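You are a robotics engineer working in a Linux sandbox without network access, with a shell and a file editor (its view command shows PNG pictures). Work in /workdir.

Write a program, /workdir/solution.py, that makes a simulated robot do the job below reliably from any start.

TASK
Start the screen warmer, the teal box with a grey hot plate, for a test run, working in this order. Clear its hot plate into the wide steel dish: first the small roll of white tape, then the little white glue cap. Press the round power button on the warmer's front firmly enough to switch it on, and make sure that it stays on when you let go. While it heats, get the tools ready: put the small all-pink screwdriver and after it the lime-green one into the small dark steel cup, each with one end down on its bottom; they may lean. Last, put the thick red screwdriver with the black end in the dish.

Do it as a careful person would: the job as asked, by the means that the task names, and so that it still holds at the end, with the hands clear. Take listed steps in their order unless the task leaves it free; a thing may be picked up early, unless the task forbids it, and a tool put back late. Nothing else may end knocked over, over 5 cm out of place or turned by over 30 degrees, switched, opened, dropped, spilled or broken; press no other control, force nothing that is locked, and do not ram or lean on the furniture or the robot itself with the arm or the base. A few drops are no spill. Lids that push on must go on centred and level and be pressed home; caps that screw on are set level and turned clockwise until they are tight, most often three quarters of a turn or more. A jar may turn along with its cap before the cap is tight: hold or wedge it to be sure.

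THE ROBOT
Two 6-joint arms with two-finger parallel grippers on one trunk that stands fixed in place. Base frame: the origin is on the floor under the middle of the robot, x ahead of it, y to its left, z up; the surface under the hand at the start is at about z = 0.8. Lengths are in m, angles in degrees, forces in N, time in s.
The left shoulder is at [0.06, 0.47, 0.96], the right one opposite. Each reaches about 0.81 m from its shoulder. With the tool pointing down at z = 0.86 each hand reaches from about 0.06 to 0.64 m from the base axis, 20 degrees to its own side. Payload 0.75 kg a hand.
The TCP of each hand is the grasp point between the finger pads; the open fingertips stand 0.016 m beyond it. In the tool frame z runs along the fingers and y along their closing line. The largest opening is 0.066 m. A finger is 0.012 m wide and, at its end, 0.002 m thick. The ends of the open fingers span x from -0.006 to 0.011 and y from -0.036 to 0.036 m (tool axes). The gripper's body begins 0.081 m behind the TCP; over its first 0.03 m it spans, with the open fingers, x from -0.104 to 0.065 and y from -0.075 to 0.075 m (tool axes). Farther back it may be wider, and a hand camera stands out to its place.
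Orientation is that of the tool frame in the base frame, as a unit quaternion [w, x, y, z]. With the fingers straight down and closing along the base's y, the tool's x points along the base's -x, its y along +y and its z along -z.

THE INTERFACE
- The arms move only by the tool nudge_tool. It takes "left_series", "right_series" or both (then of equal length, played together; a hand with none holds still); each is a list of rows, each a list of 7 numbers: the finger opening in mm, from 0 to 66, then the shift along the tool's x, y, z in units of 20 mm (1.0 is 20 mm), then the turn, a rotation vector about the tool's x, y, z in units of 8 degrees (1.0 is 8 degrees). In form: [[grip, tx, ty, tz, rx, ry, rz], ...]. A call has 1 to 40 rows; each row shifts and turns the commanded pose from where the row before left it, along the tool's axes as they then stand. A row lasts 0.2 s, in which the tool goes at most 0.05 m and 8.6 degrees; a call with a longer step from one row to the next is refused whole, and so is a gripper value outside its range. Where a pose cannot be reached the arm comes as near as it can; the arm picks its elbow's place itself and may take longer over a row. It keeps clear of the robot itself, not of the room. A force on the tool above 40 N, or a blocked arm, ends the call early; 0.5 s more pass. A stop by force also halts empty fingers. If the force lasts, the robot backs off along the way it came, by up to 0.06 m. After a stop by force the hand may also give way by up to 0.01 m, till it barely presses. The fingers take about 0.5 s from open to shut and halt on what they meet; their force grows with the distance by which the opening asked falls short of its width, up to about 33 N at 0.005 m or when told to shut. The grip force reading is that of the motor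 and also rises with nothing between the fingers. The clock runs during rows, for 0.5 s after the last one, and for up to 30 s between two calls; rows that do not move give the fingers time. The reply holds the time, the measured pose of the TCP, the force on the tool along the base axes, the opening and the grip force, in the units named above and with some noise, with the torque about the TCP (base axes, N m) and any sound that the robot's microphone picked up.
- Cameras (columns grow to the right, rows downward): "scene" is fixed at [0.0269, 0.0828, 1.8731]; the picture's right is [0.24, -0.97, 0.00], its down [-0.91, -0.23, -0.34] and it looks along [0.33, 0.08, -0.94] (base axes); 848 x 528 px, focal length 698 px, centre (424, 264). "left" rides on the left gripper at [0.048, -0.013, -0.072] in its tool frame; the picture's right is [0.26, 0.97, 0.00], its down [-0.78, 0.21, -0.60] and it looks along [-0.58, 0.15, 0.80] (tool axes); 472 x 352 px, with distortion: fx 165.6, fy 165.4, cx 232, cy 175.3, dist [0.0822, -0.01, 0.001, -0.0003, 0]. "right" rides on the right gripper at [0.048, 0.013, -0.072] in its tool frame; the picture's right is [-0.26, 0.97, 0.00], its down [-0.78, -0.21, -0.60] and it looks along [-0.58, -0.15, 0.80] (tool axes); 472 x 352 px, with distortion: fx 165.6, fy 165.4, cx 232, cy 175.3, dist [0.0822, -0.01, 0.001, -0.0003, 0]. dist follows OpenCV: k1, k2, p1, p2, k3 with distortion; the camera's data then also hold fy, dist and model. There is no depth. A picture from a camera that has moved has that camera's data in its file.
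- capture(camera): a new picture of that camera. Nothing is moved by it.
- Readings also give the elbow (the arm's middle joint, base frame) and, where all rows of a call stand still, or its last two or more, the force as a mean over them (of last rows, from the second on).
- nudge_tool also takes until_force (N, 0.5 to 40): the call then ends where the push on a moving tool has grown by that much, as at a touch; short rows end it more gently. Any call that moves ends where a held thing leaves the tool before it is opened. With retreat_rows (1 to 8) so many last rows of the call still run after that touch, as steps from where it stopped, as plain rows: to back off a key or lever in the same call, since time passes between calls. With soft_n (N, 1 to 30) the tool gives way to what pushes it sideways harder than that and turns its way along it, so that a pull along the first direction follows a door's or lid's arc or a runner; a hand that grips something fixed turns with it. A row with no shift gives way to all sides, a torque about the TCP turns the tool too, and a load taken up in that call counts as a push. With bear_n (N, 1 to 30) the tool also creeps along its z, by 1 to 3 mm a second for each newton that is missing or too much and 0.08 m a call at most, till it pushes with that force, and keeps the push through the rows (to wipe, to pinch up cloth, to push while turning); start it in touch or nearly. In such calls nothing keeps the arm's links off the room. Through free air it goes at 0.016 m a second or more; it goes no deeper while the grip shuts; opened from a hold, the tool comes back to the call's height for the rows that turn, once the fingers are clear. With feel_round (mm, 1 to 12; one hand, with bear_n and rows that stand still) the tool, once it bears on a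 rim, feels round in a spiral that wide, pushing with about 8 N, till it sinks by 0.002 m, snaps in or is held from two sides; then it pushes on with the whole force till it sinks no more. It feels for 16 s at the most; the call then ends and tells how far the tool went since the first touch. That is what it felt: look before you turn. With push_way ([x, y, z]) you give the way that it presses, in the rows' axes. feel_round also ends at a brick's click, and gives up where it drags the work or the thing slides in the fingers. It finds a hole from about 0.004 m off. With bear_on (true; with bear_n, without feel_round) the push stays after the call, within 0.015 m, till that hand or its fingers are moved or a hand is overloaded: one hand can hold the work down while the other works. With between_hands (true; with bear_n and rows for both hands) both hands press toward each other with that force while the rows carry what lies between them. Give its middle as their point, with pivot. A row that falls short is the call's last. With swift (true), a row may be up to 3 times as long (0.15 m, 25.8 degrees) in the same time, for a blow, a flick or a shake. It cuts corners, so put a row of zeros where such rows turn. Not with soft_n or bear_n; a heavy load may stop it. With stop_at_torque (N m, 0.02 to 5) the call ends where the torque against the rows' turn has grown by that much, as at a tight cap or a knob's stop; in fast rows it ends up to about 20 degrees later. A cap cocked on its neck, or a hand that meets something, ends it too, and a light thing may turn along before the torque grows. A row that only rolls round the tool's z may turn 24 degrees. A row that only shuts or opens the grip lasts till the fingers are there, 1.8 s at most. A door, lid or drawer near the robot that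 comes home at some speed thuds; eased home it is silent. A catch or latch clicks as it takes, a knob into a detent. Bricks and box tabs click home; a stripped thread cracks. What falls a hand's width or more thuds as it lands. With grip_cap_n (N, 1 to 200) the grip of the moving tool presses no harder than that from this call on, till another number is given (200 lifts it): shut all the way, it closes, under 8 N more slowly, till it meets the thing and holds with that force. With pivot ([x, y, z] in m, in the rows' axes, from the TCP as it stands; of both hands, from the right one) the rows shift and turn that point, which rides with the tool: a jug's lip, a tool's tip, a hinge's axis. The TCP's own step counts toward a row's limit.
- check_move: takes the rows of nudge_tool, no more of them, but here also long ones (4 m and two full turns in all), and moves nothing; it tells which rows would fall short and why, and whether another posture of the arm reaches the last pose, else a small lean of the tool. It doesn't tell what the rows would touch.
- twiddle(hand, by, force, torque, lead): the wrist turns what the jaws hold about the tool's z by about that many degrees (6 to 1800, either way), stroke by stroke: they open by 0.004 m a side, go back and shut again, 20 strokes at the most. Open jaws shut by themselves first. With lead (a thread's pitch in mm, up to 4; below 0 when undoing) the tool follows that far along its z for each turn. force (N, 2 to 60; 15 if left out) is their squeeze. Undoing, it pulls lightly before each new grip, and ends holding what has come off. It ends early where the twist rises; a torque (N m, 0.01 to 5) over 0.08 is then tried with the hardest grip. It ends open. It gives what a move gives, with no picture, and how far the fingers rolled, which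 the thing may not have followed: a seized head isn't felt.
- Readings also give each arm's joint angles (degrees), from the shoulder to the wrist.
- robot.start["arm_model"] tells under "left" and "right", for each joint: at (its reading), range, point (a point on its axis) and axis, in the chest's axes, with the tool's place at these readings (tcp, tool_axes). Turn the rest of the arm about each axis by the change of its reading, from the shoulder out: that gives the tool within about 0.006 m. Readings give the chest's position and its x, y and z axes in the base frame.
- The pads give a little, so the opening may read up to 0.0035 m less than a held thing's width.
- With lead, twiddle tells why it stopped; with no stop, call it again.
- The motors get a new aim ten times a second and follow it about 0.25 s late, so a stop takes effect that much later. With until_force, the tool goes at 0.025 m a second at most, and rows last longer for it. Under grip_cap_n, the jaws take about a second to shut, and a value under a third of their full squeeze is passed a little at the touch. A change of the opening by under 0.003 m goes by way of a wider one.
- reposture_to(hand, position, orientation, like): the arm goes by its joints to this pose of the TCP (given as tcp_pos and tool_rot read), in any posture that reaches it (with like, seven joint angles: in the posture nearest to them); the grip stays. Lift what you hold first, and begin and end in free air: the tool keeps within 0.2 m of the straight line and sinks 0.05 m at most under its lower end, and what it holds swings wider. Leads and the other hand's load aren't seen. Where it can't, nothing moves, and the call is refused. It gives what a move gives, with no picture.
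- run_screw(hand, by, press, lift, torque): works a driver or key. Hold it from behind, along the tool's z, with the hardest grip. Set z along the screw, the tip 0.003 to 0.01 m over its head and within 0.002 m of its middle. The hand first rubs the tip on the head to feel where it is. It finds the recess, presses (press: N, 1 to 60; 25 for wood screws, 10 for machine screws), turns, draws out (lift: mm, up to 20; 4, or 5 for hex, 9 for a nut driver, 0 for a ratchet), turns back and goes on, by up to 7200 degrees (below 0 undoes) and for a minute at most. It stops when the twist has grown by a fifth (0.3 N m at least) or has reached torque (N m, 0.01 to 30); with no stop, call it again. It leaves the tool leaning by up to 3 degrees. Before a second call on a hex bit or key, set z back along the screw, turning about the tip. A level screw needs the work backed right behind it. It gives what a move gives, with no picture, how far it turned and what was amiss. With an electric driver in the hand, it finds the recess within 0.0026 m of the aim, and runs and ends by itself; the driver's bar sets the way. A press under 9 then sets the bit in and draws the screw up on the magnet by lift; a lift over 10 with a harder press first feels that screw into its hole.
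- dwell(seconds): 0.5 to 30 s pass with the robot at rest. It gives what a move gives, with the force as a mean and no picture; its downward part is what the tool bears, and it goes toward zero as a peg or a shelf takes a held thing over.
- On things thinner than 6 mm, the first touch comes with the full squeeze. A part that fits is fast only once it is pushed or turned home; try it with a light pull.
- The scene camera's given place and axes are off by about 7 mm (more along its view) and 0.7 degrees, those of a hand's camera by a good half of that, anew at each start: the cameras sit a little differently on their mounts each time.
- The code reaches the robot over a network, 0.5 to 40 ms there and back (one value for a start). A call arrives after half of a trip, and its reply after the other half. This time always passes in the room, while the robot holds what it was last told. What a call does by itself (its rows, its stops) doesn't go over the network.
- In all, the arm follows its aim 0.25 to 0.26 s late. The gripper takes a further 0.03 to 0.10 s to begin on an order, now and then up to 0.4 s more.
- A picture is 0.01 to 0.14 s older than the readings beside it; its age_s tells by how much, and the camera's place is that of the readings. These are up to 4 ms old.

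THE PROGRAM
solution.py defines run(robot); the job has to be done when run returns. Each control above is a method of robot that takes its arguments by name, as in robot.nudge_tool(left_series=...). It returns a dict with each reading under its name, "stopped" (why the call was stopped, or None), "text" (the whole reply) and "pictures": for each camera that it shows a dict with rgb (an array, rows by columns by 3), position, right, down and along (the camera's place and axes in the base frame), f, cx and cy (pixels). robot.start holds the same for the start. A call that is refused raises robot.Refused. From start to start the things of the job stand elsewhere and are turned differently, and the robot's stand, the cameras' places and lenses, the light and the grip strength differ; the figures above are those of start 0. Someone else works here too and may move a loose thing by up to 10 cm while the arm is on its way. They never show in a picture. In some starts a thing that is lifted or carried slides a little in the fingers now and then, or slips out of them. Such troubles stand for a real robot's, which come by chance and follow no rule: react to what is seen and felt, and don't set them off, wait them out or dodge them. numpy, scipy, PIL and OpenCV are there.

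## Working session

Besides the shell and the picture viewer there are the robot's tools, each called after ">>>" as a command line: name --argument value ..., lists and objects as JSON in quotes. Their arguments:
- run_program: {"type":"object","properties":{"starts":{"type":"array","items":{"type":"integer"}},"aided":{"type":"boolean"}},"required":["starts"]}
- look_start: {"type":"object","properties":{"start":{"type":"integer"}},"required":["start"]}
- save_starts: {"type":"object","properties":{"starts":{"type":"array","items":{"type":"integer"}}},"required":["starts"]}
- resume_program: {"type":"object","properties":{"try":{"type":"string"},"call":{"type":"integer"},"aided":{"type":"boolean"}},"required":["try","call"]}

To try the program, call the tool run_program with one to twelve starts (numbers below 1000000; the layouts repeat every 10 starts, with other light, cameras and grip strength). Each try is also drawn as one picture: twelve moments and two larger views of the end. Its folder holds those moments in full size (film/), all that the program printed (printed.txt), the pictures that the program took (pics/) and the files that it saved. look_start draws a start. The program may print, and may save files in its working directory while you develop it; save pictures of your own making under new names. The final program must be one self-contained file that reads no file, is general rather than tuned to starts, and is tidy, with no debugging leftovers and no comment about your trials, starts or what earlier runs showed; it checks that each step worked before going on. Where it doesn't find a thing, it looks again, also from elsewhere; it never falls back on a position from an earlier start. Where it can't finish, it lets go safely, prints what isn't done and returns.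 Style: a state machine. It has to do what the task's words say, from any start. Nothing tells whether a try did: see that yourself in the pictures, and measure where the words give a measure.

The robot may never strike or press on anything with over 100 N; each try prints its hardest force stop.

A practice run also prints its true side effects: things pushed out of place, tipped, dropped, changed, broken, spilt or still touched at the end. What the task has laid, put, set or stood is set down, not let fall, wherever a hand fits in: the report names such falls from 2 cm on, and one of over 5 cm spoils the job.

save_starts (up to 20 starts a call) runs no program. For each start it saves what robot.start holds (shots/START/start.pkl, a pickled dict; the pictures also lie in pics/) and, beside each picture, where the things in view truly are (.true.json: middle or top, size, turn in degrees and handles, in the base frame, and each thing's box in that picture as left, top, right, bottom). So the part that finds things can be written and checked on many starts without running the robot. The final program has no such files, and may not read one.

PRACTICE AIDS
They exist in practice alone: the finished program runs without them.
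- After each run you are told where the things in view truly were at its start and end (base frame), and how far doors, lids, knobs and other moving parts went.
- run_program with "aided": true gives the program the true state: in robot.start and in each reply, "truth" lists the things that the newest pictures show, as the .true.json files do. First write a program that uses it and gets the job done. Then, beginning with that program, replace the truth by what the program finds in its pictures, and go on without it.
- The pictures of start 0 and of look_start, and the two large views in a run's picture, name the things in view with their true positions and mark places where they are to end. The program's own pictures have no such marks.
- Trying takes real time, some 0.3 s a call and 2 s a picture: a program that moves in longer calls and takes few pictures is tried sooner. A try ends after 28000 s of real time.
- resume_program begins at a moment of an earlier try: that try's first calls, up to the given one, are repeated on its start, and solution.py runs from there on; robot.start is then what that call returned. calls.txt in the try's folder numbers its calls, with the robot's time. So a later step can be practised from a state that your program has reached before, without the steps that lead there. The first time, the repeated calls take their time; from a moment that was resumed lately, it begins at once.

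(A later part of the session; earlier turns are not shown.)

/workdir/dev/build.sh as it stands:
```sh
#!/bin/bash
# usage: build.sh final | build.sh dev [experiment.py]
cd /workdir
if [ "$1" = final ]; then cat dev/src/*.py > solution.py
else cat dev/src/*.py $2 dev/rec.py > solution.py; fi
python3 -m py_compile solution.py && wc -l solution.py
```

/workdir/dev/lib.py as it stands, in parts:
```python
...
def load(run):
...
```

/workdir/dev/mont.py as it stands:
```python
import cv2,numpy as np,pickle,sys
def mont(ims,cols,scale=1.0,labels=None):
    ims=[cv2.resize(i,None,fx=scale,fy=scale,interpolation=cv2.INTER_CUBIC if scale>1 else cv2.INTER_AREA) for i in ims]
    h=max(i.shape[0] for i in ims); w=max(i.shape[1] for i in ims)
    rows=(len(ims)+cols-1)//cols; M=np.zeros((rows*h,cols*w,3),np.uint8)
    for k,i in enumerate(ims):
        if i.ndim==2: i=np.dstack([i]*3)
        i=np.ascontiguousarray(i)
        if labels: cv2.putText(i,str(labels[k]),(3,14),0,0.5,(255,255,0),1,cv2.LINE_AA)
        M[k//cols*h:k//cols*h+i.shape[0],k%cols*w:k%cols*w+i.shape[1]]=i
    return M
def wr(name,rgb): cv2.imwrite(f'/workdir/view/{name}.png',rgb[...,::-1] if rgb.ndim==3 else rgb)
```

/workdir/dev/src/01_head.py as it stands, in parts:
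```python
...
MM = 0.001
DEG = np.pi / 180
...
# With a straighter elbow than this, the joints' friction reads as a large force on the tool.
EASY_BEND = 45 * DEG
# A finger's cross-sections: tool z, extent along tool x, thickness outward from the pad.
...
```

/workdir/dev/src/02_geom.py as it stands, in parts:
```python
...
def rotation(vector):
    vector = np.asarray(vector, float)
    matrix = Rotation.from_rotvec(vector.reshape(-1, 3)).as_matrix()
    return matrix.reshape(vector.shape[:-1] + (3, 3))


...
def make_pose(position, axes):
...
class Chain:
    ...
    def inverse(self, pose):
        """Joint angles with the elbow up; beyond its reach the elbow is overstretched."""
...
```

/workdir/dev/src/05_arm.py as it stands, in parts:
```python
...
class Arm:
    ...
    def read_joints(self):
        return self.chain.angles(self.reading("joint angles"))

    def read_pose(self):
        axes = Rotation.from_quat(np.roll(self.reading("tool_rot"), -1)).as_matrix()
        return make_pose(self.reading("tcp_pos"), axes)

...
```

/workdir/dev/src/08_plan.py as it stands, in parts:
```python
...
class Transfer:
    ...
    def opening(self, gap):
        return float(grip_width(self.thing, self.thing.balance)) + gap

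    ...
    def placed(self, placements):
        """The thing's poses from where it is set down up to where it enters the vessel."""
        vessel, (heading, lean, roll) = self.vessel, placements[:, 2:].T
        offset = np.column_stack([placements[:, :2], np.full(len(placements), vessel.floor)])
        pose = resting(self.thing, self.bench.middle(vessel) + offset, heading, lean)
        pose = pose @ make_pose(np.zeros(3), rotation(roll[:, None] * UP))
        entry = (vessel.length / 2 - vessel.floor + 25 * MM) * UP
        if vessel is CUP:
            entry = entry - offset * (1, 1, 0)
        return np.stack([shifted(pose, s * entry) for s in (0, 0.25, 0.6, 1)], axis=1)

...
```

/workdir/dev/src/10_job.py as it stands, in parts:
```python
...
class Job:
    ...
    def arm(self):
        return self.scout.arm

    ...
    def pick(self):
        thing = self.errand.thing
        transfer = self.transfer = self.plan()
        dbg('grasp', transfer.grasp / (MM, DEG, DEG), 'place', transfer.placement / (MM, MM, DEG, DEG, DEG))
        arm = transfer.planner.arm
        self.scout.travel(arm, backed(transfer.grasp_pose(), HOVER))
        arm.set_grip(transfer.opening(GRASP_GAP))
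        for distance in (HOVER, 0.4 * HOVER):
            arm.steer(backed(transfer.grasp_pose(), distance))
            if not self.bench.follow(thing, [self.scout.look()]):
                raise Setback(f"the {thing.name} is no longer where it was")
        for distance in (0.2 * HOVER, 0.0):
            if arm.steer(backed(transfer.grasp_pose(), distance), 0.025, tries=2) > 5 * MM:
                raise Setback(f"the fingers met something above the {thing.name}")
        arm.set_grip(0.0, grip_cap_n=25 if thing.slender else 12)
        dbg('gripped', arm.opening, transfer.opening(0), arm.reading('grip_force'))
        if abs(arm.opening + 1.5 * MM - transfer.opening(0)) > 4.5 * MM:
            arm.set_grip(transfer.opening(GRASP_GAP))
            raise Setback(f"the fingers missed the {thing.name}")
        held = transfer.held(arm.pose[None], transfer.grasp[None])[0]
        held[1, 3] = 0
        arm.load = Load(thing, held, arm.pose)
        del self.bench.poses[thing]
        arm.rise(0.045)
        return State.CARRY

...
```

```bash
cd /workdir && cat > dev/t2.py <<'EOF'
exec(open('/workdir/dev/lib.py').read())
d,vs,rig=load('007_start0'); a=rig.arms['left']; rig.readings=d['start']; aim=a.read_pose()
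for i,(n,k,r) in enumerate(d['calls'][:81]):
    if 'left_series' in k:
        for j,row in enumerate(k['left_series']):
            aim=aim@make_pose(np.array(row[1:4])*0.02,rotation(np.array(row[4:])*8*DEG))
            if i+1 in (73,75,76,80) and j<(7 if i+1!=80 else 16): print('  ',i+1,j+1,(aim[:3,3]*1e3).round(),(a.chain.inverse(aim)/DEG).round(1))
        rig.readings=r
        if i+1 in (71,73,75,76,78,80): print(i+1,'read',(a.read_pose()[:3,3]*1e3).round(),(a.read_joints()/DEG).round(1),r['text'].split('\n')[-1][:250] if r['stopped'] else '')
        if r['stopped']: aim=a.read_pose()
EOF
python3 dev/t2.py
```

```text
71 read [596. -20. 891.] [42.5 59.6 35.3 -0.4 41.3  4.9] 
   73 1 [594. -20. 916.] [42.7 59.1 31.2 -0.9 46.7  5.2]
   73 2 [591. -17. 919.] [42.6 59.1 29.8 -0.4 49.6  7.9]
   73 3 [588. -15. 919.] [42.4 58.2 31.3  0.8 49.8 13.4]
   73 4 [585. -12. 918.] [42.1 57.3 32.8  2.1 50.  18.9]
   73 5 [582. -10. 918.] [41.8 56.5 34.3  3.4 50.2 24.3]
   73 6 [579.  -7. 917.] [41.6 55.6 35.7  4.6 50.4 29.8]
   73 7 [576.  -4. 917.] [41.3 54.8 37.2  5.9 50.6 35.2]
73 read [587. -14. 910.] [42.1 58.3 32.5  1.9 49.  16.2] stopped in row 6 (left hand): the force on the tool passed its limit at 40 N (the readings are from after the stop); the commanded pose is now the measured one
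   75 1 [587. -14. 912.] [42.1 58.3 32.3  1.8 49.3 16.3]
   75 2 [587. -14. 917.] [42.1 58.3 31.3  1.8 50.3 16.3]
   75 3 [587. -14. 925.] [42.1 58.4 29.5  1.8 51.9 16.4]
   75 4 [587. -14. 934.] [42.1 58.6 27.4  1.7 53.8 16.5]
   75 5 [587. -14. 942.] [42.1 59.1 24.8  1.7 55.8 16.6]
   75 6 [587. -14. 947.] [42.1 59.7 22.8  1.6 57.4 16.6]
   75 7 [587. -14. 950.] [42.1 60.  21.6  1.6 58.2 16.6]
75 read [586. -14. 949.] [42.2 59.1 23.6  1.9 56.9 16.1] 
   76 1 [585. -12. 939.] [42.1 59.8 23.5  1.7 57.9 16.5]
   76 2 [579.  -7. 916.] [42.1 59.4 27.4  1.8 57.3 16.3]
   76 3 [586.  15. 905.] [40.8 57.3 32.8 -0.1 56.3 18.6]
   76 4 [601.  48. 910.] [38.7 54.1 37.9 -3.2 55.1 22.5]
   76 5 [614.  82. 915.] [36.5 50.9 43.  -6.4 54.  26.5]
   76 6 [624. 117. 919.] [34.3 47.7 48.1 -9.6 52.9 30.5]
   76 7 [631. 153. 924.] [ 32.1  44.4  53.3 -12.8  51.7  34.5]
76 read [587.  24. 886.] [40.5 58.  34.4 -0.8 56.  19.6] stopped in row 5 (left hand): the force on the tool passed its limit at 40 N (the readings are from after the stop); the commanded pose is now the measured one
78 read [587.  24. 926.] [40.5 58.7 25.4 -0.7 64.2 19.4] 
   80 1 [582.  28. 924.] [40.4 58.5 25.6 -0.7 66.4 19.4]
   80 2 [571.  37. 920.] [40.4 57.9 26.  -0.7 70.9 19.2]
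   80 3 [553.  53. 916.] [40.5 57.1 26.7 -0.7 77.8 18.9]
   80 4 [534.  69. 914.] [40.5 56.3 27.4 -0.7 84.7 18.7]
   80 5 [515.  85. 916.] [40.5 55.5 28.1 -0.7 91.6 18.4]
   80 6 [496. 101. 920.] [40.5 54.6 28.8 -0.7 98.5 18.2]
   80 7 [476. 118. 926.] [ 40.5  53.8  29.5  -0.7 105.4  17.9]
   80 8 [471. 120. 932.] [ 40.3  53.1  30.    0.2 106.6  22.1]
   80 9 [474. 115. 937.] [ 40.1  52.4  30.2   1.5 105.   28.6]
   80 10 [476. 110. 941.] [ 39.9  51.7  30.5   2.8 103.4  35. ]
   80 11 [478. 105. 946.] [ 39.7  51.   30.8   4.1 101.8  41.5]
   80 12 [481. 100. 952.] [ 39.4  50.3  31.1   5.4 100.2  47.9]
   80 13 [483.  95. 957.] [39.2 49.7 31.3  6.7 98.6 54.2]
   80 14 [485.  90. 963.] [39.  49.  31.6  8.  97.  60.6]
   80 15 [488.  85. 969.] [38.8 48.3 31.9  9.3 95.4 66.9]
   80 16 [490.  81. 976.] [38.6 47.7 32.2 10.6 93.9 73.2]
80 read [484.  94. 942.] [39.2 50.7 32.4  6.9 97.4 55.3] stopped in row 15 (left hand): the force on the tool passed its limit at 40 N (the readings are from after the stop); the commanded pose is now the measured one
```

```bash
cd /workdir && python3 - <<'EOF'
p='dev/src/01_head.py'; s=open(p).read()
s=s.replace("EASY_BEND = 45 * DEG","EASY_BEND = 42 * DEG")
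open(p,'w').write(s)
p='dev/src/08_plan.py'; s=open(p).read()
s=s.replace("np.full(len(placements), vessel.floor)])","np.full(len(placements), floor)])")
s=s.replace('''        offset = np.column_stack([placements''','''        floor = vessel.floor + (0 if self.thing.slender else 3 * MM)
        offset = np.column_stack([placements''')
open(p,'w').write(s)
p='dev/src/10_job.py'; s=open(p).read()
s=s.replace("if abs(arm.opening + 1.5 * MM - transfer.opening(0)) > 4.5 * MM:","if not 0.55 * transfer.opening(0) < arm.opening < transfer.opening(4 * MM):")
open(p,'w').write(s)
EOF
python3 dev/tplan.py 0 | cut -c1-260 | head -3; dev/build.sh dev
```

```text
start 0 [0.31  0.096 0.826]
tape roll [1.57 1.97] 6.2s   grasp s 9 ang 46 depth [6.4] tilt 46 zhead 101 xhead 101 yslope 0 m 25 room [8.]   place [  0.  18. -50.   0.   0.] tilt 46 zhead -50 xhead -50 yslope 0 m 8 room [ 1.  8. 25. 44.  3. 10.] m 7   wall 29 others 100
glue cap [1.3  2.06] 6.4s   grasp s 15 ang 36 depth [6.3] tilt 36 zhead 142 xhead 142 yslope 0 m 28 room [16.]   place [-28.  27. -44.   0.   0.] tilt 36 zhead -44 xhead -44 yslope -0 m 13 room [ 4. 12. 29. 46.  9. 16.] m 12   wall 19 others 7
2067 solution.py
```

>>> run_program --starts '[0,1]' --aided true

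```text
start 0: the program ran to its end; ended at 312 s after 135 calls; force stops 0; side effects: none; picture: runs/008_start0/film.png
truly, at the start (base frame, m): tape roll middle [0.425, 0.58, 0.891], turned -90.0 degrees; steel parts dish middle [0.595, -0.019, 0.821], turned -90.0 degrees; glue cap middle [0.355, 0.58, 0.895], turned -90.0 degrees; screen warmer key middle [0.313, 0.57, 0.837], slid to -0.0 (shut 0.0, open 0.002); pink screwdriver middle [0.498, -0.232, 0.806], turned 83.0 degrees; steel rinse cup middle [0.31, 0.096, 0.826], turned -158.0 degrees; green screwdriver middle [0.383, 0.239, 0.807], turned -144.0 degrees; red screwdriver middle [0.499, 0.164, 0.808], turned -104.0 degrees; screen film middle [0.344, -0.078, 0.811], turned -172.0 degrees; opened phone middle [0.344, -0.075, 0.807], turned 8.0 degrees; green swivel cap middle [0.335, 0.204, 0.81], turned to 0.0 degrees (shut 0.0, open 360.0); red swivel cap middle [0.43, 0.18, 0.809], turned to -0.0 degrees (shut 0.0, open 360.0); speaker mesh middle [0.323, -0.188, 0.803], turned -142.0 degrees; phone back cover middle [0.48, -0.077, 0.808], turned 94.0 degrees; silicone repair mat middle [0.378, -0.163, 0.802], turned -90.0 degrees; screen warmer middle [0.39, 0.65, 0.842], turned -90.0 degrees
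truly, at the end (base frame, m): tape roll middle [0.427, 0.573, 0.891], turned -87.0 degrees; steel parts dish middle [0.595, -0.019, 0.821], turned -90.0 degrees; glue cap middle [0.355, 0.58, 0.895], turned -90.0 degrees; screen warmer key middle [0.313, 0.57, 0.837], slid to -0.0 (shut 0.0, open 0.002); pink screwdriver middle [0.498, -0.232, 0.806], turned 83.0 degrees; steel rinse cup middle [0.31, 0.096, 0.826], turned -158.0 degrees; green screwdriver middle [0.383, 0.239, 0.807], turned -144.0 degrees; red screwdriver middle [0.499, 0.164, 0.808], turned -104.0 degrees; screen warmer middle [0.39, 0.65, 0.842], turned -90.0 degrees; alcohol bottle middle [0.36, -0.494, 0.893], turned -152.0 degrees; main board middle [0.35, -0.83, 0.801], turned -78.0 degrees; screen warmer cord middle [0.366, 0.913, 0.81]; pliers middle [0.35, -0.958, 0.808], turned -10.0 degrees; red lead middle [0.476, -0.598, 0.805]; black wrapper middle [0.437, -0.499, 0.8], its own corners [[0.399, -0.48, 0.8], [0.409, -0.534, 0.8], [0.476, -0.518, 0.8], [0.465, -0.465, 0.801]], 100% lying open
truly, parts that move: screen warmer key slides from 0 (shut) to 2 (open) mm: -0 at the start, -0 to -0 on the way, -0 at the end; green swivel cap turns from 0 (shut) to 360 (open) degrees: 0 at the start, 0 to 0 on the way, 0 at the end; red swivel cap turns from 0 (shut) to 360 (open) degrees: -0 at the start, -0 to -0 on the way, -0 at the end; gold swivel cap turns from 0 (shut) to 360 (open) degrees: 0.1 at the start, 0.1 to 0.1 on the way, 0.1 at the end; broad tweezer leg turns from 0 (shut) to 4 (open) degrees: -0 at the start, -0 to -0 on the way, -0 at the end; fine tweezer leg turns from 0 (shut) to 6 (open) degrees: -0 at the start, -0 to -0 on the way, -0 at the end; pink swivel cap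 turns from 0 (shut) to 360 (open) degrees: -0 at the start, -0 to -0 on the way, -0 at the end; battery starter key slides from 0 (shut) to 2 (open) mm: -0 at the start, -0 to -0 on the way, -0 at the end
Setback while trying to put the tape roll in the dish: the tape roll met something on its way down
Setback while trying to put the tape roll in the dish: the tape roll met something on its way down
Setback while trying to put the tape roll in the dish: the tape roll is no longer where it was
Setback while trying to put the tape roll in the dish: the tape roll is no longer where it was
Not done: put the tape roll in the dish; put the glue cap in the dish; switch the warmer on; put the pink screwdriver in the cup; put the lime-green screwdriver in the cup; put the red screwdriver in the dish

start 1: the program ran to its end; ended at 1000 s after 446 calls; force stops 1, the hardest at 40 N; side effects: none; picture: runs/008_start1/film.png
truly, at the start (base frame, m): tape roll middle [0.425, 0.58, 0.891], turned -90.0 degrees; steel parts dish middle [0.595, -0.019, 0.821], turned -90.0 degrees; glue cap middle [0.355, 0.58, 0.895], turned -90.0 degrees; screen warmer key middle [0.313, 0.57, 0.837], slid to -0.0 (shut 0.0, open 0.002); pink screwdriver middle [0.498, -0.232, 0.806], turned 83.0 degrees; steel rinse cup middle [0.426, 0.064, 0.826], turned 59.0 degrees; green screwdriver middle [0.383, 0.239, 0.807], turned -144.0 degrees; red screwdriver middle [0.499, 0.164, 0.808], turned -104.0 degrees; bottle cap middle [0.36, -0.494, 0.98], turned -152.0 degrees; alcohol bottle middle [0.36, -0.494, 0.893], turned -152.0 degrees; microfibre cloth middle [0.438, -0.424, 0.805], its own corners [[0.376, -0.418, 0.803], [0.391, -0.463, 0.804], [0.496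, -0.44, 0.806], [0.473, -0.374, 0.803]], 44% lying open; black wrapper middle [0.437, -0.499, 0.8], its own corners [[0.399, -0.48, 0.8], [0.409, -0.534, 0.8], [0.476, -0.518, 0.8], [0.465, -0.465, 0.801]], 100% lying open; camera module middle [0.475, -0.449, 0.806], turned -115.0 degrees; broad tweezer leg middle [0.362, -0.365, 0.81], turned to -0.0 degrees (shut 0.0, open 4.0); old battery middle [0.49, -0.432, 0.802], turned -124.0 degrees; broad tweezers middle [0.36, -0.367, 0.806], turned -125.0 degrees
truly, at the end (base frame, m): tape roll middle [0.585, 0.003, 0.821], turned 111.0 degrees; steel parts dish middle [0.58, 0.006, 0.821], turned -83.0 degrees; glue cap middle [0.568, 0.023, 0.825], turned -16.0 degrees; pink screwdriver middle [0.424, 0.083, 0.843], turned 90.0 degrees; steel rinse cup middle [0.418, 0.071, 0.826], turned 57.0 degrees; green screwdriver middle [0.408, 0.061, 0.845], turned -81.0 degrees; red screwdriver middle [0.582, -0.035, 0.839], turned -117.0 degrees; screen warmer middle [0.39, 0.65, 0.842], turned -90.0 degrees; alcohol bottle middle [0.36, -0.494, 0.893], turned -152.0 degrees; main board middle [0.35, -0.83, 0.801], turned -78.0 degrees; screen warmer cord middle [0.366, 0.913, 0.81]; red lead middle [0.476, -0.598, 0.805]; pliers middle [0.35, -0.958, 0.808], turned -10.0 degrees; black wrapper middle [0.437, -0.499, 0.8], its own corners [[0.399, -0.48, 0.8], [0.409, -0.534, 0.8], [0.476, -0.518, 0.8], [0.465, -0.465, 0.801]], 100% lying open
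truly, parts that move: screen warmer key slides from 0 (shut) to 2 (open) mm: -0 at the start, -0 to 1.5 on the way, -0 at the end; broad tweezer leg turns from 0 (shut) to 4 (open) degrees: -0 at the start, -0 to -0 on the way, -0 at the end; green swivel cap turns from 0 (shut) to 360 (open) degrees: 0 at the start, -4.1 to 6.1 on the way, 1.8 at the end; red swivel cap turns from 0 (shut) to 360 (open) degrees: -0 at the start, -0.3 to 9.8 on the way, 8.3 at the end; gold swivel cap turns from 0 (shut) to 360 (open) degrees: 0.1 at the start, 0.1 to 0.1 on the way, 0.1 at the end; fine tweezer leg turns from 0 (shut) to 6 (open) degrees: -0 at the start, -0 to -0 on the way, -0 at the end; pink swivel cap turns from 0 (shut) to 360 (open) degrees: -0 at the start, -1.9 to 0.8 on the way, -0.2 at the end; battery starter key slides from 0 (shut) to 2 (open) mm: -0 at the start, -0 to -0 on the way, -0 at the end
Setback while trying to put the glue cap in the dish: the glue cap is no longer where it was
Setback while trying to switch the warmer on: the warmer did not stay on
Setback while trying to put the pink screwdriver in the cup: the pink screwdriver met something on its way down
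Setback while trying to put the pink screwdriver in the cup: the pink screwdriver met something on its way down
Setback while trying to put the lime-green screwdriver in the cup: the left arm stopped in row 1 (left hand): the force on the tool passed its limit at 40 N (the readings are from after the stop); the commanded pose is now the measured one
Setback while trying to put the lime-green screwdriver in the cup: the lime-green screwdriver met something on its way down
Setback while trying to put the lime-green screwdriver in the cup: no clear way for the left arm
The job is done.
```

```bash
cd /workdir; ls; ls dev dev/src; wc -l dev/src/*; cat dev/show.sh; cat dev/build.sh
```

```text
__pycache__
dev
pics
runs
shots
solution.py
start0
view
dev:
base.py
build.sh
e1.py
e2.py
e3.py
evalcal.py
lib.py
meas.py
mont.py
pt.py
rec.py
sfm.pkl
sfm.py
sfm1.py
sfm2.pkl
sfm2.py
sfm3.py
sfm4.py
show.sh
src
t1.py
t2.py
tab.py
tplan.py

dev/src:
01_head.py
02_geom.py
03_view.py
04_calib.py
05_arm.py
06_shapes.py
07_see.py
08_plan.py
09_scout.py
10_job.py
   54 dev/src/01_head.py
  187 dev/src/02_geom.py
  121 dev/src/03_view.py
  178 dev/src/04_calib.py
  165 dev/src/05_arm.py
  263 dev/src/06_shapes.py
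  322 dev/src/07_see.py
  332 dev/src/08_plan.py
  171 dev/src/09_scout.py
  235 dev/src/10_job.py
 2028 total
#!/bin/bash
# usage: show.sh run [from_call [to_call]]
f=$(ls /workdir/runs/$1*/dbg.txt | head -1)
awk -v a=${2:-40} -v b=${3:-99999} '{n=substr($1,2)+0} n>=a && n<=b' $f | sed -e 's/array(//g; s/  */ /g; s/\[ /[/g; s/ \]/]/g; s/; the commanded pose.*//; s/nudge_tool stopped//' -e 's/\(\.[0-9][0-9][0-9]\)[0-9]*/\1/g' | grep -v -E "${4:-XXXX}" | cut -c1-170
#!/bin/bash
# usage: build.sh final | build.sh dev [experiment.py]
cd /workdir
if [ "$1" = final ]; then cat dev/src/*.py > solution.py
else cat dev/src/*.py $2 dev/rec.py > solution.py; fi
python3 -m py_compile solution.py && wc -l solution.py
```

```bash
cd /workdir; cat dev/src/01*.py dev/src/02*.py dev/src/03*.py dev/src/05*.py
```

```text
"""Starts the screen warmer for a test run and gets the tools ready.

The robot first calibrates its arms and cameras from pictures of the bench. A state
machine then takes the steps in their order: each step looks for what it needs, plans
the reach, acts, and checks the outcome in new pictures before the next one begins.

Lengths are in m and angles in radians, unless a name or a comment says otherwise.
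Poses are 4 x 4 matrices in the base frame.
"""

import collections
import copy
import enum
import functools
import itertools
from dataclasses import dataclass

import cv2
import numpy as np
from scipy import ndimage, sparse
from scipy.sparse.csgraph import connected_components
from scipy.spatial.distance import cdist
from scipy.spatial.transform import Rotation

MM = 0.001
DEG = np.pi / 180
UP = np.array([0.0, 0.0, 1.0])
SIDES = ("left", "right")

NOMINAL_TABLE_Z = 0.8
FINGERTIP = 0.016
FULL_OPENING = 0.066
# With a straighter elbow than this, the joints' friction reads as a large force on the tool.
EASY_BEND = 42 * DEG
# A finger's cross-sections: tool z, extent along tool x, thickness outward from the pad.
FINGER_SECTIONS = (
    (FINGERTIP, (0.000, 0.008), 0.002),
    (-0.025, (-0.019, 0.015), 0.018),
    (-0.046, (-0.028, 0.026), 0.024),
    (-0.078, (-0.025, 0.019), 0.024),
)
# The rest of the hand as boxes in the tool frame: rail, camera, bracket and wrist.
HAND_BOXES = (
    ((-0.023, 0.020), (-0.076, 0.076), (-0.100, -0.078)),
    ((0.045, 0.066), (-0.028, 0.028), (-0.095, -0.072)),
    ((-0.115, -0.070), (-0.025, 0.025), (-0.135, -0.095)),
    ((-0.040, 0.040), (-0.040, 0.040), (-0.220, -0.100)),
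)


class Setback(Exception):
    """A step did not work out this time; it may be tried again."""


# ---------------------------------------------------------------------------- geometry


def unit(v):
    v = np.asarray(v, float)
    return v / np.maximum(np.linalg.norm(v, axis=-1, keepdims=True), 1e-12)


def level(heading):
    """The horizontal unit vector with this heading."""
    heading = np.asarray(heading, float)
    return np.stack([np.cos(heading), np.sin(heading), np.zeros_like(heading)], axis=-1)


def heading_of(v):
    return np.arctan2(v[..., 1], v[..., 0])


def wrapped(angle):
    return (angle + np.pi) % (2 * np.pi) - np.pi


def rotation(vector):
    vector = np.asarray(vector, float)
    matrix = Rotation.from_rotvec(vector.reshape(-1, 3)).as_matrix()
    return matrix.reshape(vector.shape[:-1] + (3, 3))


def rotation_vector(matrix):
    return Rotation.from_matrix(matrix).as_rotvec()


def make_pose(position, axes):
    position, axes = np.asarray(position, float), np.asarray(axes, float)
    pose = np.zeros(np.broadcast_shapes(position.shape[:-1], axes.shape[:-2]) + (4, 4))
    pose[..., :3, :3] = axes
    pose[..., :3, 3] = position
    pose[..., 3, 3] = 1
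    return pose


def shifted(pose, shift):
    return make_pose(pose[..., :3, 3] + shift, pose[..., :3, :3])


def nudged(pose, change):
    """The pose after a shift and a turn about its own origin, both in base axes."""
    axes = rotation(change[..., 3:]) @ pose[..., :3, :3]
    return make_pose(pose[..., :3, 3] + change[..., :3], axes)


def difference(pose, origin):
    """The change that nudged() needs to get from origin to pose."""
    turn = rotation_vector(pose[:3, :3] @ origin[:3, :3].T)
    return np.r_[pose[:3, 3] - origin[:3, 3], turn]


def carry(pose, points):
    """Points given in a pose's own frame, in the frame that the pose is given in."""
    return points @ np.swapaxes(pose[..., :3, :3], -1, -2) + pose[..., None, :3, 3]


def tool_axes(heading, tilt):
    """Fingers that close horizontally and lean from straight down toward the heading.

    The hand camera sits on the side away from the heading and looks toward it.
    """
    heading, tilt = np.broadcast_arrays(heading, tilt)
    z = level(heading) * np.sin(tilt)[..., None] - UP * np.cos(tilt)[..., None]
    y = level(heading + np.pi / 2)
    return np.stack([np.cross(y, z), y, z], axis=-1)


def axis_axes(heading, lean):
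    """Axes whose z leans from straight up toward the heading; their y is horizontal."""
    return tool_axes(heading, np.pi - np.asarray(lean, float))


def lean_of(pose):
    return np.arccos(np.clip(pose[..., 2, 2], -1, 1))


def grid(*values):
    """Every combination of the values, as one array for each argument."""
    return [a.ravel() for a in np.meshgrid(*values, indexing="ij")]


def span(half_width, step):
    count = int(round(half_width / step))
    return np.arange(-count, count + 1) * step


def maximise(score, start, spread, rounds, count=100):
    """Climbs from the start by drawing trials around the best ones of the round before."""
    random = np.random.default_rng(0)
    best = mean = np.asarray(start, float)
    covariance = np.diag(np.broadcast_to(spread, best.shape) ** 2.0)
    for _ in range(rounds):
        trials = np.vstack([best, random.multivariate_normal(mean, covariance, count)])
        scores = score(trials)
        elite = trials[np.argsort(-scores)[: count // 8]]
        steps = elite - mean
        covariance = 0.3 * covariance + 0.7 * steps.T @ steps / len(steps)
        best, mean = elite[0], elite.mean(axis=0)
    return best, scores.max()


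class Chain:
    """Kinematics of one arm: waist, shoulder, elbow and a spherical wrist."""

    def __init__(self, model, chest):
        self.used = [i for i, (low, high) in enumerate(model["range"]) if high > low]
        self.limits = np.take(model["range"], self.used, axis=0) * DEG
        self.axes = unit(np.take(model["axis"], self.used, axis=0)) @ chest[:3, :3].T
        self.points = carry(chest, np.take(model["point"], self.used, axis=0))
        axes = Rotation.from_matrix(np.transpose(model["tool_axes"])).as_matrix()
        self.tool = chest @ make_pose(model["tcp"], axes)
        self.tool, self.axes, self.points = self.frames(-self.angles(model["at"]))
        self.shoulder = self.points[1]
        self.ahead = np.cross(self.axes[1], UP)
        links = np.diff(self.points[[1, 2, 4]], axis=0)
        self.link_lengths = np.linalg.norm(links, axis=1)
        self.link_pitches = np.arctan2(links @ self.ahead, links[:, 2])
        # The stretched elbow and the straight wrist count as limits too.
        self.limits[[2, 4], 0] = self.link_pitches[0] - self.link_pitches[1], 0

    def angles(self, reading):
        return np.take(reading, self.used) * DEG

    def frames(self, joints):
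        """The tool's pose, and each joint's axis and a point on it."""
        link = np.broadcast_to(np.eye(4), joints.shape[:-1] + (4, 4))
        axes, points = [], []
        for i, (axis, point) in enumerate(zip(self.axes, self.points)):
            axes.append(link[..., :3, :3] @ axis)
            points.append(link[..., :3, :3] @ point + link[..., :3, 3])
            turn = rotation(joints[..., i, None] * axis)
            link = link @ make_pose(point - turn @ point, turn)
        return link @ self.tool, np.stack(axes, axis=-2), np.stack(points, axis=-2)

    def forward(self, joints):
        return self.frames(joints)[0]

    def reach(self, pose):
        """The line from the shoulder to the wrist."""
        return carry(pose @ np.linalg.inv(self.tool), self.points[4:5])[..., 0, :] - self.shoulder

    def drawn_in(self, pose, bend):
        """The pose, brought nearer on its level until the elbow has at least this bend."""
        reach, (a, b) = self.reach(pose), self.link_lengths
        most = np.sqrt(a * a + b * b + 2 * a * b * np.cos(bend) - reach[..., 2] ** 2)
        excess = np.maximum(np.linalg.norm(reach[..., :2], axis=-1) - most, 0)
        return shifted(pose, -excess[..., None] * level(heading_of(reach)))

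    def bend(self, joints):
        return joints[..., 2] - self.limits[2, 0]

    def inverse(self, pose):
        """Joint angles with the elbow up; beyond its reach the elbow is overstretched."""
        motion, reach = pose @ np.linalg.inv(self.tool), self.reach(pose)
        a, b = self.link_lengths
        cosine = (np.sum(reach**2, axis=-1) - a * a - b * b) / (2 * a * b)
        bend = np.arccos(np.clip(cosine, -1, 1))
        pitch = np.arctan2(np.linalg.norm(reach[..., :2], axis=-1), reach[..., 2])
        arm = [
            wrapped(heading_of(reach) - heading_of(self.ahead)) * self.axes[0, 2],
            pitch - np.arctan2(b * np.sin(bend), a + b * np.cos(bend)) - self.link_pitches[0],
            bend + self.limits[2, 0] - 2 * np.maximum(cosine - 1, 0),
        ]
        turned = np.eye(3)
        for angle, axis in zip(arm, self.axes):
            turned = turned @ rotation(angle[..., None] * axis)
        basis = np.column_stack([*self.axes[3:5], np.cross(*self.axes[3:5])])
        m = basis.T @ np.swapaxes(turned, -1, -2) @ motion[..., :3, :3] @ basis
        hand = [
            np.arctan2(m[..., 1, 0], -m[..., 2, 0]),
            np.arccos(np.clip(m[..., 0, 0], -1, 1)),
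            np.arctan2(m[..., 0, 1], m[..., 0, 2]) * np.sign(self.axes[3] @ self.axes[5]),
        ]
        return np.stack(arm + hand, axis=-1)

    def margin(self, joints):
        """How far the joints keep off their limits; the singular ones count a third."""
        below = (joints - self.limits[:, 0]) / (1, 1, 3, 1, 3, 1)
        return np.minimum(below, self.limits[:, 1] - joints).min(axis=-1)


# ------------------------------------------------------------------------------- views


def finger_pieces(opening):
    """The corners of the convex pieces that make up both fingers, in the tool frame."""
    half = opening / 2
    return [
        np.array([
            (x, sign * y, z)
            for z, xs, thickness in sections
            for x in xs
            for y in (half, half + thickness)
        ])
        for sign in (-1, 1)
        for sections in zip(FINGER_SECTIONS, FINGER_SECTIONS[1:])
    ]


def box_corners(box):
    return np.column_stack(grid(*box))


def lookup(image, pixels):
    """The image's values at these pixel places, and zero outside the picture."""
    flat = pixels.astype(np.float32).reshape(-1, 2)
    padded = np.pad(flat, ((0, 1024 - len(flat) % 1024), (0, 0))).reshape(-1, 1024, 2)
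    values = cv2.remap(image, padded, None, cv2.INTER_LINEAR)
    values = values.reshape((-1,) + image.shape[2:])[: len(flat)]
    return values.reshape(pixels.shape[:-1] + image.shape[2:])


class View:
    """A picture with its lens, its camera's pose, and a mask of what the robot hides."""

    def __init__(self, camera, picture):
        self.camera = camera
        self.rgb = np.ascontiguousarray(picture["rgb"][..., :3])
        axes = np.column_stack([picture["right"], picture["down"], picture["along"]])
        self.read_pose = make_pose(picture["position"], Rotation.from_matrix(axes).as_matrix())
        self.pose = self.read_pose
        self.focal = np.array([picture["f"], picture.get("fy", picture["f"])])
        self.centre = np.array([picture["cx"], picture["cy"]])
        self.distortion = np.asarray(picture.get("dist", np.zeros(5)), float)
        self.joints = None
        self.clear = np.ones(self.rgb.shape[:2], np.float32)

    @property
    def position(self):
        return self.pose[:3, 3]

    def project(self, points):
        """Pixel places of points; those behind or far beside the camera get -1000."""
        local = (points - self.position) @ self.pose[:3, :3]
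        depth = np.maximum(local[..., 2], 1e-6)
        x, y = local[..., 0] / depth, local[..., 1] / depth
        k1, k2, p1, p2, _ = self.distortion
        r2 = x * x + y * y
        gain = 1 + r2 * (k1 + r2 * k2)
        u = x * gain + 2 * p1 * x * y + p2 * (r2 + 2 * x * x)
        v = y * gain + 2 * p2 * x * y + p1 * (r2 + 2 * y * y)
        pixels = np.stack([u, v], axis=-1) * self.focal + self.centre
        return np.where((r2 < 5)[..., None], pixels, -1000.0)

    def bearings(self, pixels):
        """Unit rays through pixels, in the camera's own axes."""
        ideal = (np.reshape(pixels, (-1, 1, 2)) - self.centre) / self.focal
        criteria = (cv2.TERM_CRITERIA_COUNT, 20, 0)
        flat = cv2.undistortPointsIter(ideal, np.eye(3), self.distortion, None, None, criteria)
        return unit(np.column_stack([flat.reshape(-1, 2), np.ones(len(flat))]))

    def cast(self, pixels, height):
        """Where the rays through these pixels come down to this height."""
        rays = self.bearings(pixels) @ self.pose[:3, :3].T
        rays = rays[rays[:, 2] < -0.2]
        return self.position + rays * (height - self.position[2]) / rays[:, 2:]

    def pixel_size(self, points):
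        """How long a stretch one pixel covers at these points."""
        return np.maximum((points - self.position) @ self.pose[:3, 2], 0.02) / self.focal[0]

    def sample(self, image, points):
        return lookup(image, self.project(points))

    def hide(self, corners, margin=0):
        """Masks the convex body with these corners."""
        share = np.linspace(0, 0.5, 12)[:, None, None, None]
        pixels = self.project(corners[:, None] * share + corners[None] * (1 - share))
        pixels = pixels[pixels[..., 0] > -1000]
        if len(pixels):
            hull = cv2.convexHull(np.round(pixels).astype(np.int32))
            cv2.fillConvexPoly(self.clear, hull, 0)
            cv2.polylines(self.clear, [hull], True, 0, 2 * margin + 1)

    def without(self, bodies):
        """A copy of this view with more convex bodies masked."""
        view = copy.copy(self)
        view.clear = self.clear.copy()
        for corners in bodies:
            view.hide(corners, margin=1)
        return view


class Sheet:
    """A grid of points on a horizontal plane, onto which views are rectified."""

    def __init__(self, low, high, height, step):
        x, y = np.meshgrid(*(np.arange(low[i], high[i], step) for i in (0, 1)), indexing="ij")
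        self.points = np.dstack([x, y, np.full_like(x, height)])
        self.step = step

    @classmethod
    def around(cls, centre, reach, height, step):
        return cls(centre[:2] - reach, centre[:2] + reach, height, step)

    def place(self, cells):
        """The points at (row, column) cells, which need not be whole numbers."""
        cells = np.asarray(cells, float)
        flat = np.concatenate([cells, np.zeros(cells.shape[:-1] + (1,))], axis=-1)
        return self.points[0, 0] + flat * self.step


# -------------------------------------------------------------------------------- arms


def joint_path(waypoints, count):
    """Joint angles along straight lines between the waypoints, so many to each line."""
    lines = [np.linspace(a, b, count + 1)[1:] for a, b in zip(waypoints, waypoints[1:])]
    return np.vstack([waypoints[0], *lines])


class Rig:
    """The robot as a whole: its newest readings, its calibration, arms and cameras."""

    def __init__(self, robot):
        self.robot = robot
        self.readings = robot.start
        start = robot.start
        chest = make_pose(start["chest position"], np.transpose(start["chest axes"]))
        chains = {side: Chain(start["arm_model"][side], chest) for side in SIDES}
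        self.calibration = Calibration(chains)
        self.arms = {side: Arm(self, side, chains[side]) for side in SIDES}

    def look(self, camera):
        """A new view in which the robot's own parts are masked."""
        view = View(camera, self.robot.capture(camera=camera)["pictures"][camera])
        if camera in SIDES:
            view.joints = self.arms[camera].read_joints()
        view.pose = self.calibration.camera_pose(view)
        for side, arm in self.arms.items():
            if camera in (side, "scene"):
                for corners in arm.pieces(whole=camera == "scene"):
                    view.hide(corners, margin=3)
        return view


class Arm:
    """One arm. Poses and joint angles are true ones, unless their name says "read"."""

    def __init__(self, rig, side, chain):
        self.rig = rig
        self.side = side
        self.chain = chain
        self.outward = 1 if side == "left" else -1
        self.grip = FULL_OPENING
        self.load = None
        self.aim = self.read_pose()

    def reading(self, name):
        return np.asarray(self.rig.readings[f"{self.side}_{name}"], float)

    def read_joints(self):
        return self.chain.angles(self.reading("joint angles"))

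    def read_pose(self):
        axes = Rotation.from_quat(np.roll(self.reading("tool_rot"), -1)).as_matrix()
        return make_pose(self.reading("tcp_pos"), axes)

    @property
    def offsets(self):
        return self.rig.calibration.offsets(self.side)

    @property
    def joints(self):
        return self.read_joints() + self.offsets

    @property
    def pose(self):
        return self.rig.calibration.correction(self.side, self.read_joints()) @ self.read_pose()

    @property
    def opening(self):
        return float(self.reading("opening"))

    def holds(self):
        return self.opening > 2.5 * MM

    def station(self, swing, radius, height, turn, tilt):
        """A pose given about the shoulder, with its angles in degrees.

        Swing and turn count toward the arm's own side, the height from the table.
        """
        azimuth = swing * self.outward * DEG
        position = self.chain.shoulder + radius * level(azimuth)
        position[2] = NOMINAL_TABLE_Z + height
        return make_pose(position, tool_axes(azimuth + turn * self.outward * DEG, tilt * DEG))

    def pieces(self, whole):
        """Convex bodies that cover the fingers or the whole arm."""
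        hand = finger_pieces(self.opening) + [box_corners(box) for box in HAND_BOXES if whole]
        pieces = [carry(self.pose, corners) for corners in hand]
        if whole:
            joints = self.chain.frames(self.joints)[2][[1, 2, 4]]
            cube = box_corners([(-0.04, 0.04)] * 3)
            pieces += [np.vstack([a + cube, b + cube]) for a, b in zip(joints, joints[1:])]
        return pieces

    def follow(self, read_poses, rest=1, **options):
        """Leads the commanded pose through the poses, one row each."""
        poses = [self.aim, *read_poses]
        poses += [poses[-1]] * rest
        for first in range(0, len(poses) - 1, 40):
            part = np.array(poses[first : first + 41])
            steps = np.linalg.inv(part[:-1]) @ part[1:]
            grips = np.full(len(steps), self.grip / MM)
            turns = rotation_vector(steps[:, :3, :3]) / (8 * DEG)
            rows = np.column_stack([grips, steps[:, :3, 3] / 0.02, turns]).tolist()
            reply = self.rig.robot.nudge_tool(**{f"{self.side}_series": rows}, **options)
            self.rig.readings = reply
            self.aim = self.read_pose() if reply["stopped"] else part[-1]
            if reply["stopped"]:
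                raise Setback(f"the {self.side} arm {reply['stopped']}")

    @staticmethod
    def pace(rows):
        """The shares of a move at which its rows end, so that it starts and ends gently."""
        count = max(int(np.ceil(rows)), 1)
        steps = np.r_[0.3, 0.65, np.ones(count - 1), 0.65, 0.3] if count > 2 else np.ones(count)
        return np.cumsum(steps) / steps.sum()

    @staticmethod
    def rows_needed(change, speed):
        distance, angle = np.linalg.norm(np.reshape(change, (2, 3)), axis=1)
        return max(distance / (0.2 * speed), angle / (7 * DEG))

    def swing(self, waypoints, speed=0.2):
        """Moves through these sets of joint angles, turning all joints evenly between."""
        path = joint_path([self.chain.inverse(self.aim), *(waypoints - self.offsets)], 30)
        poses = self.chain.forward(path)
        rows = [self.rows_needed(difference(b, a), speed) for a, b in zip(poses, poses[1:])]
        rows = np.maximum(rows, np.abs(np.diff(path, axis=0))[:, :3].max(axis=1) / (5 * DEG))
        rows = np.cumsum([0.0, *rows])
        ends = self.pace(rows[-1]) * rows[-1]
        self.follow(self.chain.forward(np.transpose([np.interp(ends, rows, q) for q in path.T])))

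    def slide(self, change, speed=0.05):
        """Shifts and turns the commanded pose evenly, the TCP in a straight line."""
        shares = self.pace(self.rows_needed(change, speed))
        self.follow(nudged(self.aim, shares[:, None] * change))

    def shift(self, way, speed=0.05):
        self.slide(np.r_[way, 0, 0, 0], speed)

    def rise(self, height):
        """Lifts the hand without stretching the arm any further."""
        bend = min(self.chain.bend(self.chain.inverse(self.aim)), EASY_BEND)
        self.slide(difference(self.chain.drawn_in(shifted(self.aim, height * UP), bend), self.aim))

    def steer(self, pose, speed=0.05, tries=3):
        """Moves straight to the pose, making up for the joints' lag; gives the distance left.

        The corrections are short, so the soft joints press only lightly on what is in the way.
        """
        for most in [np.inf] + [6 * MM] * (tries - 1):
            error = difference(pose, self.pose)
            distance, angle = np.linalg.norm(error.reshape(2, 3), axis=1)
            if distance < 1.5 * MM and angle < 1 * DEG:
                break
            self.slide(error * min(1, most / max(distance, MM)), speed)
        dbg('steer', difference(pose, self.pose)[:3] / MM, difference(self.aim, self.read_pose())[:3] / MM, self.reading('force'), round(self.joints[2] / DEG))
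        return np.linalg.norm(difference(pose, self.pose)[:3])

    def set_grip(self, opening, **options):
        self.grip = float(np.clip(opening, 0, FULL_OPENING))
        self.follow([], rest=3, **options)
```

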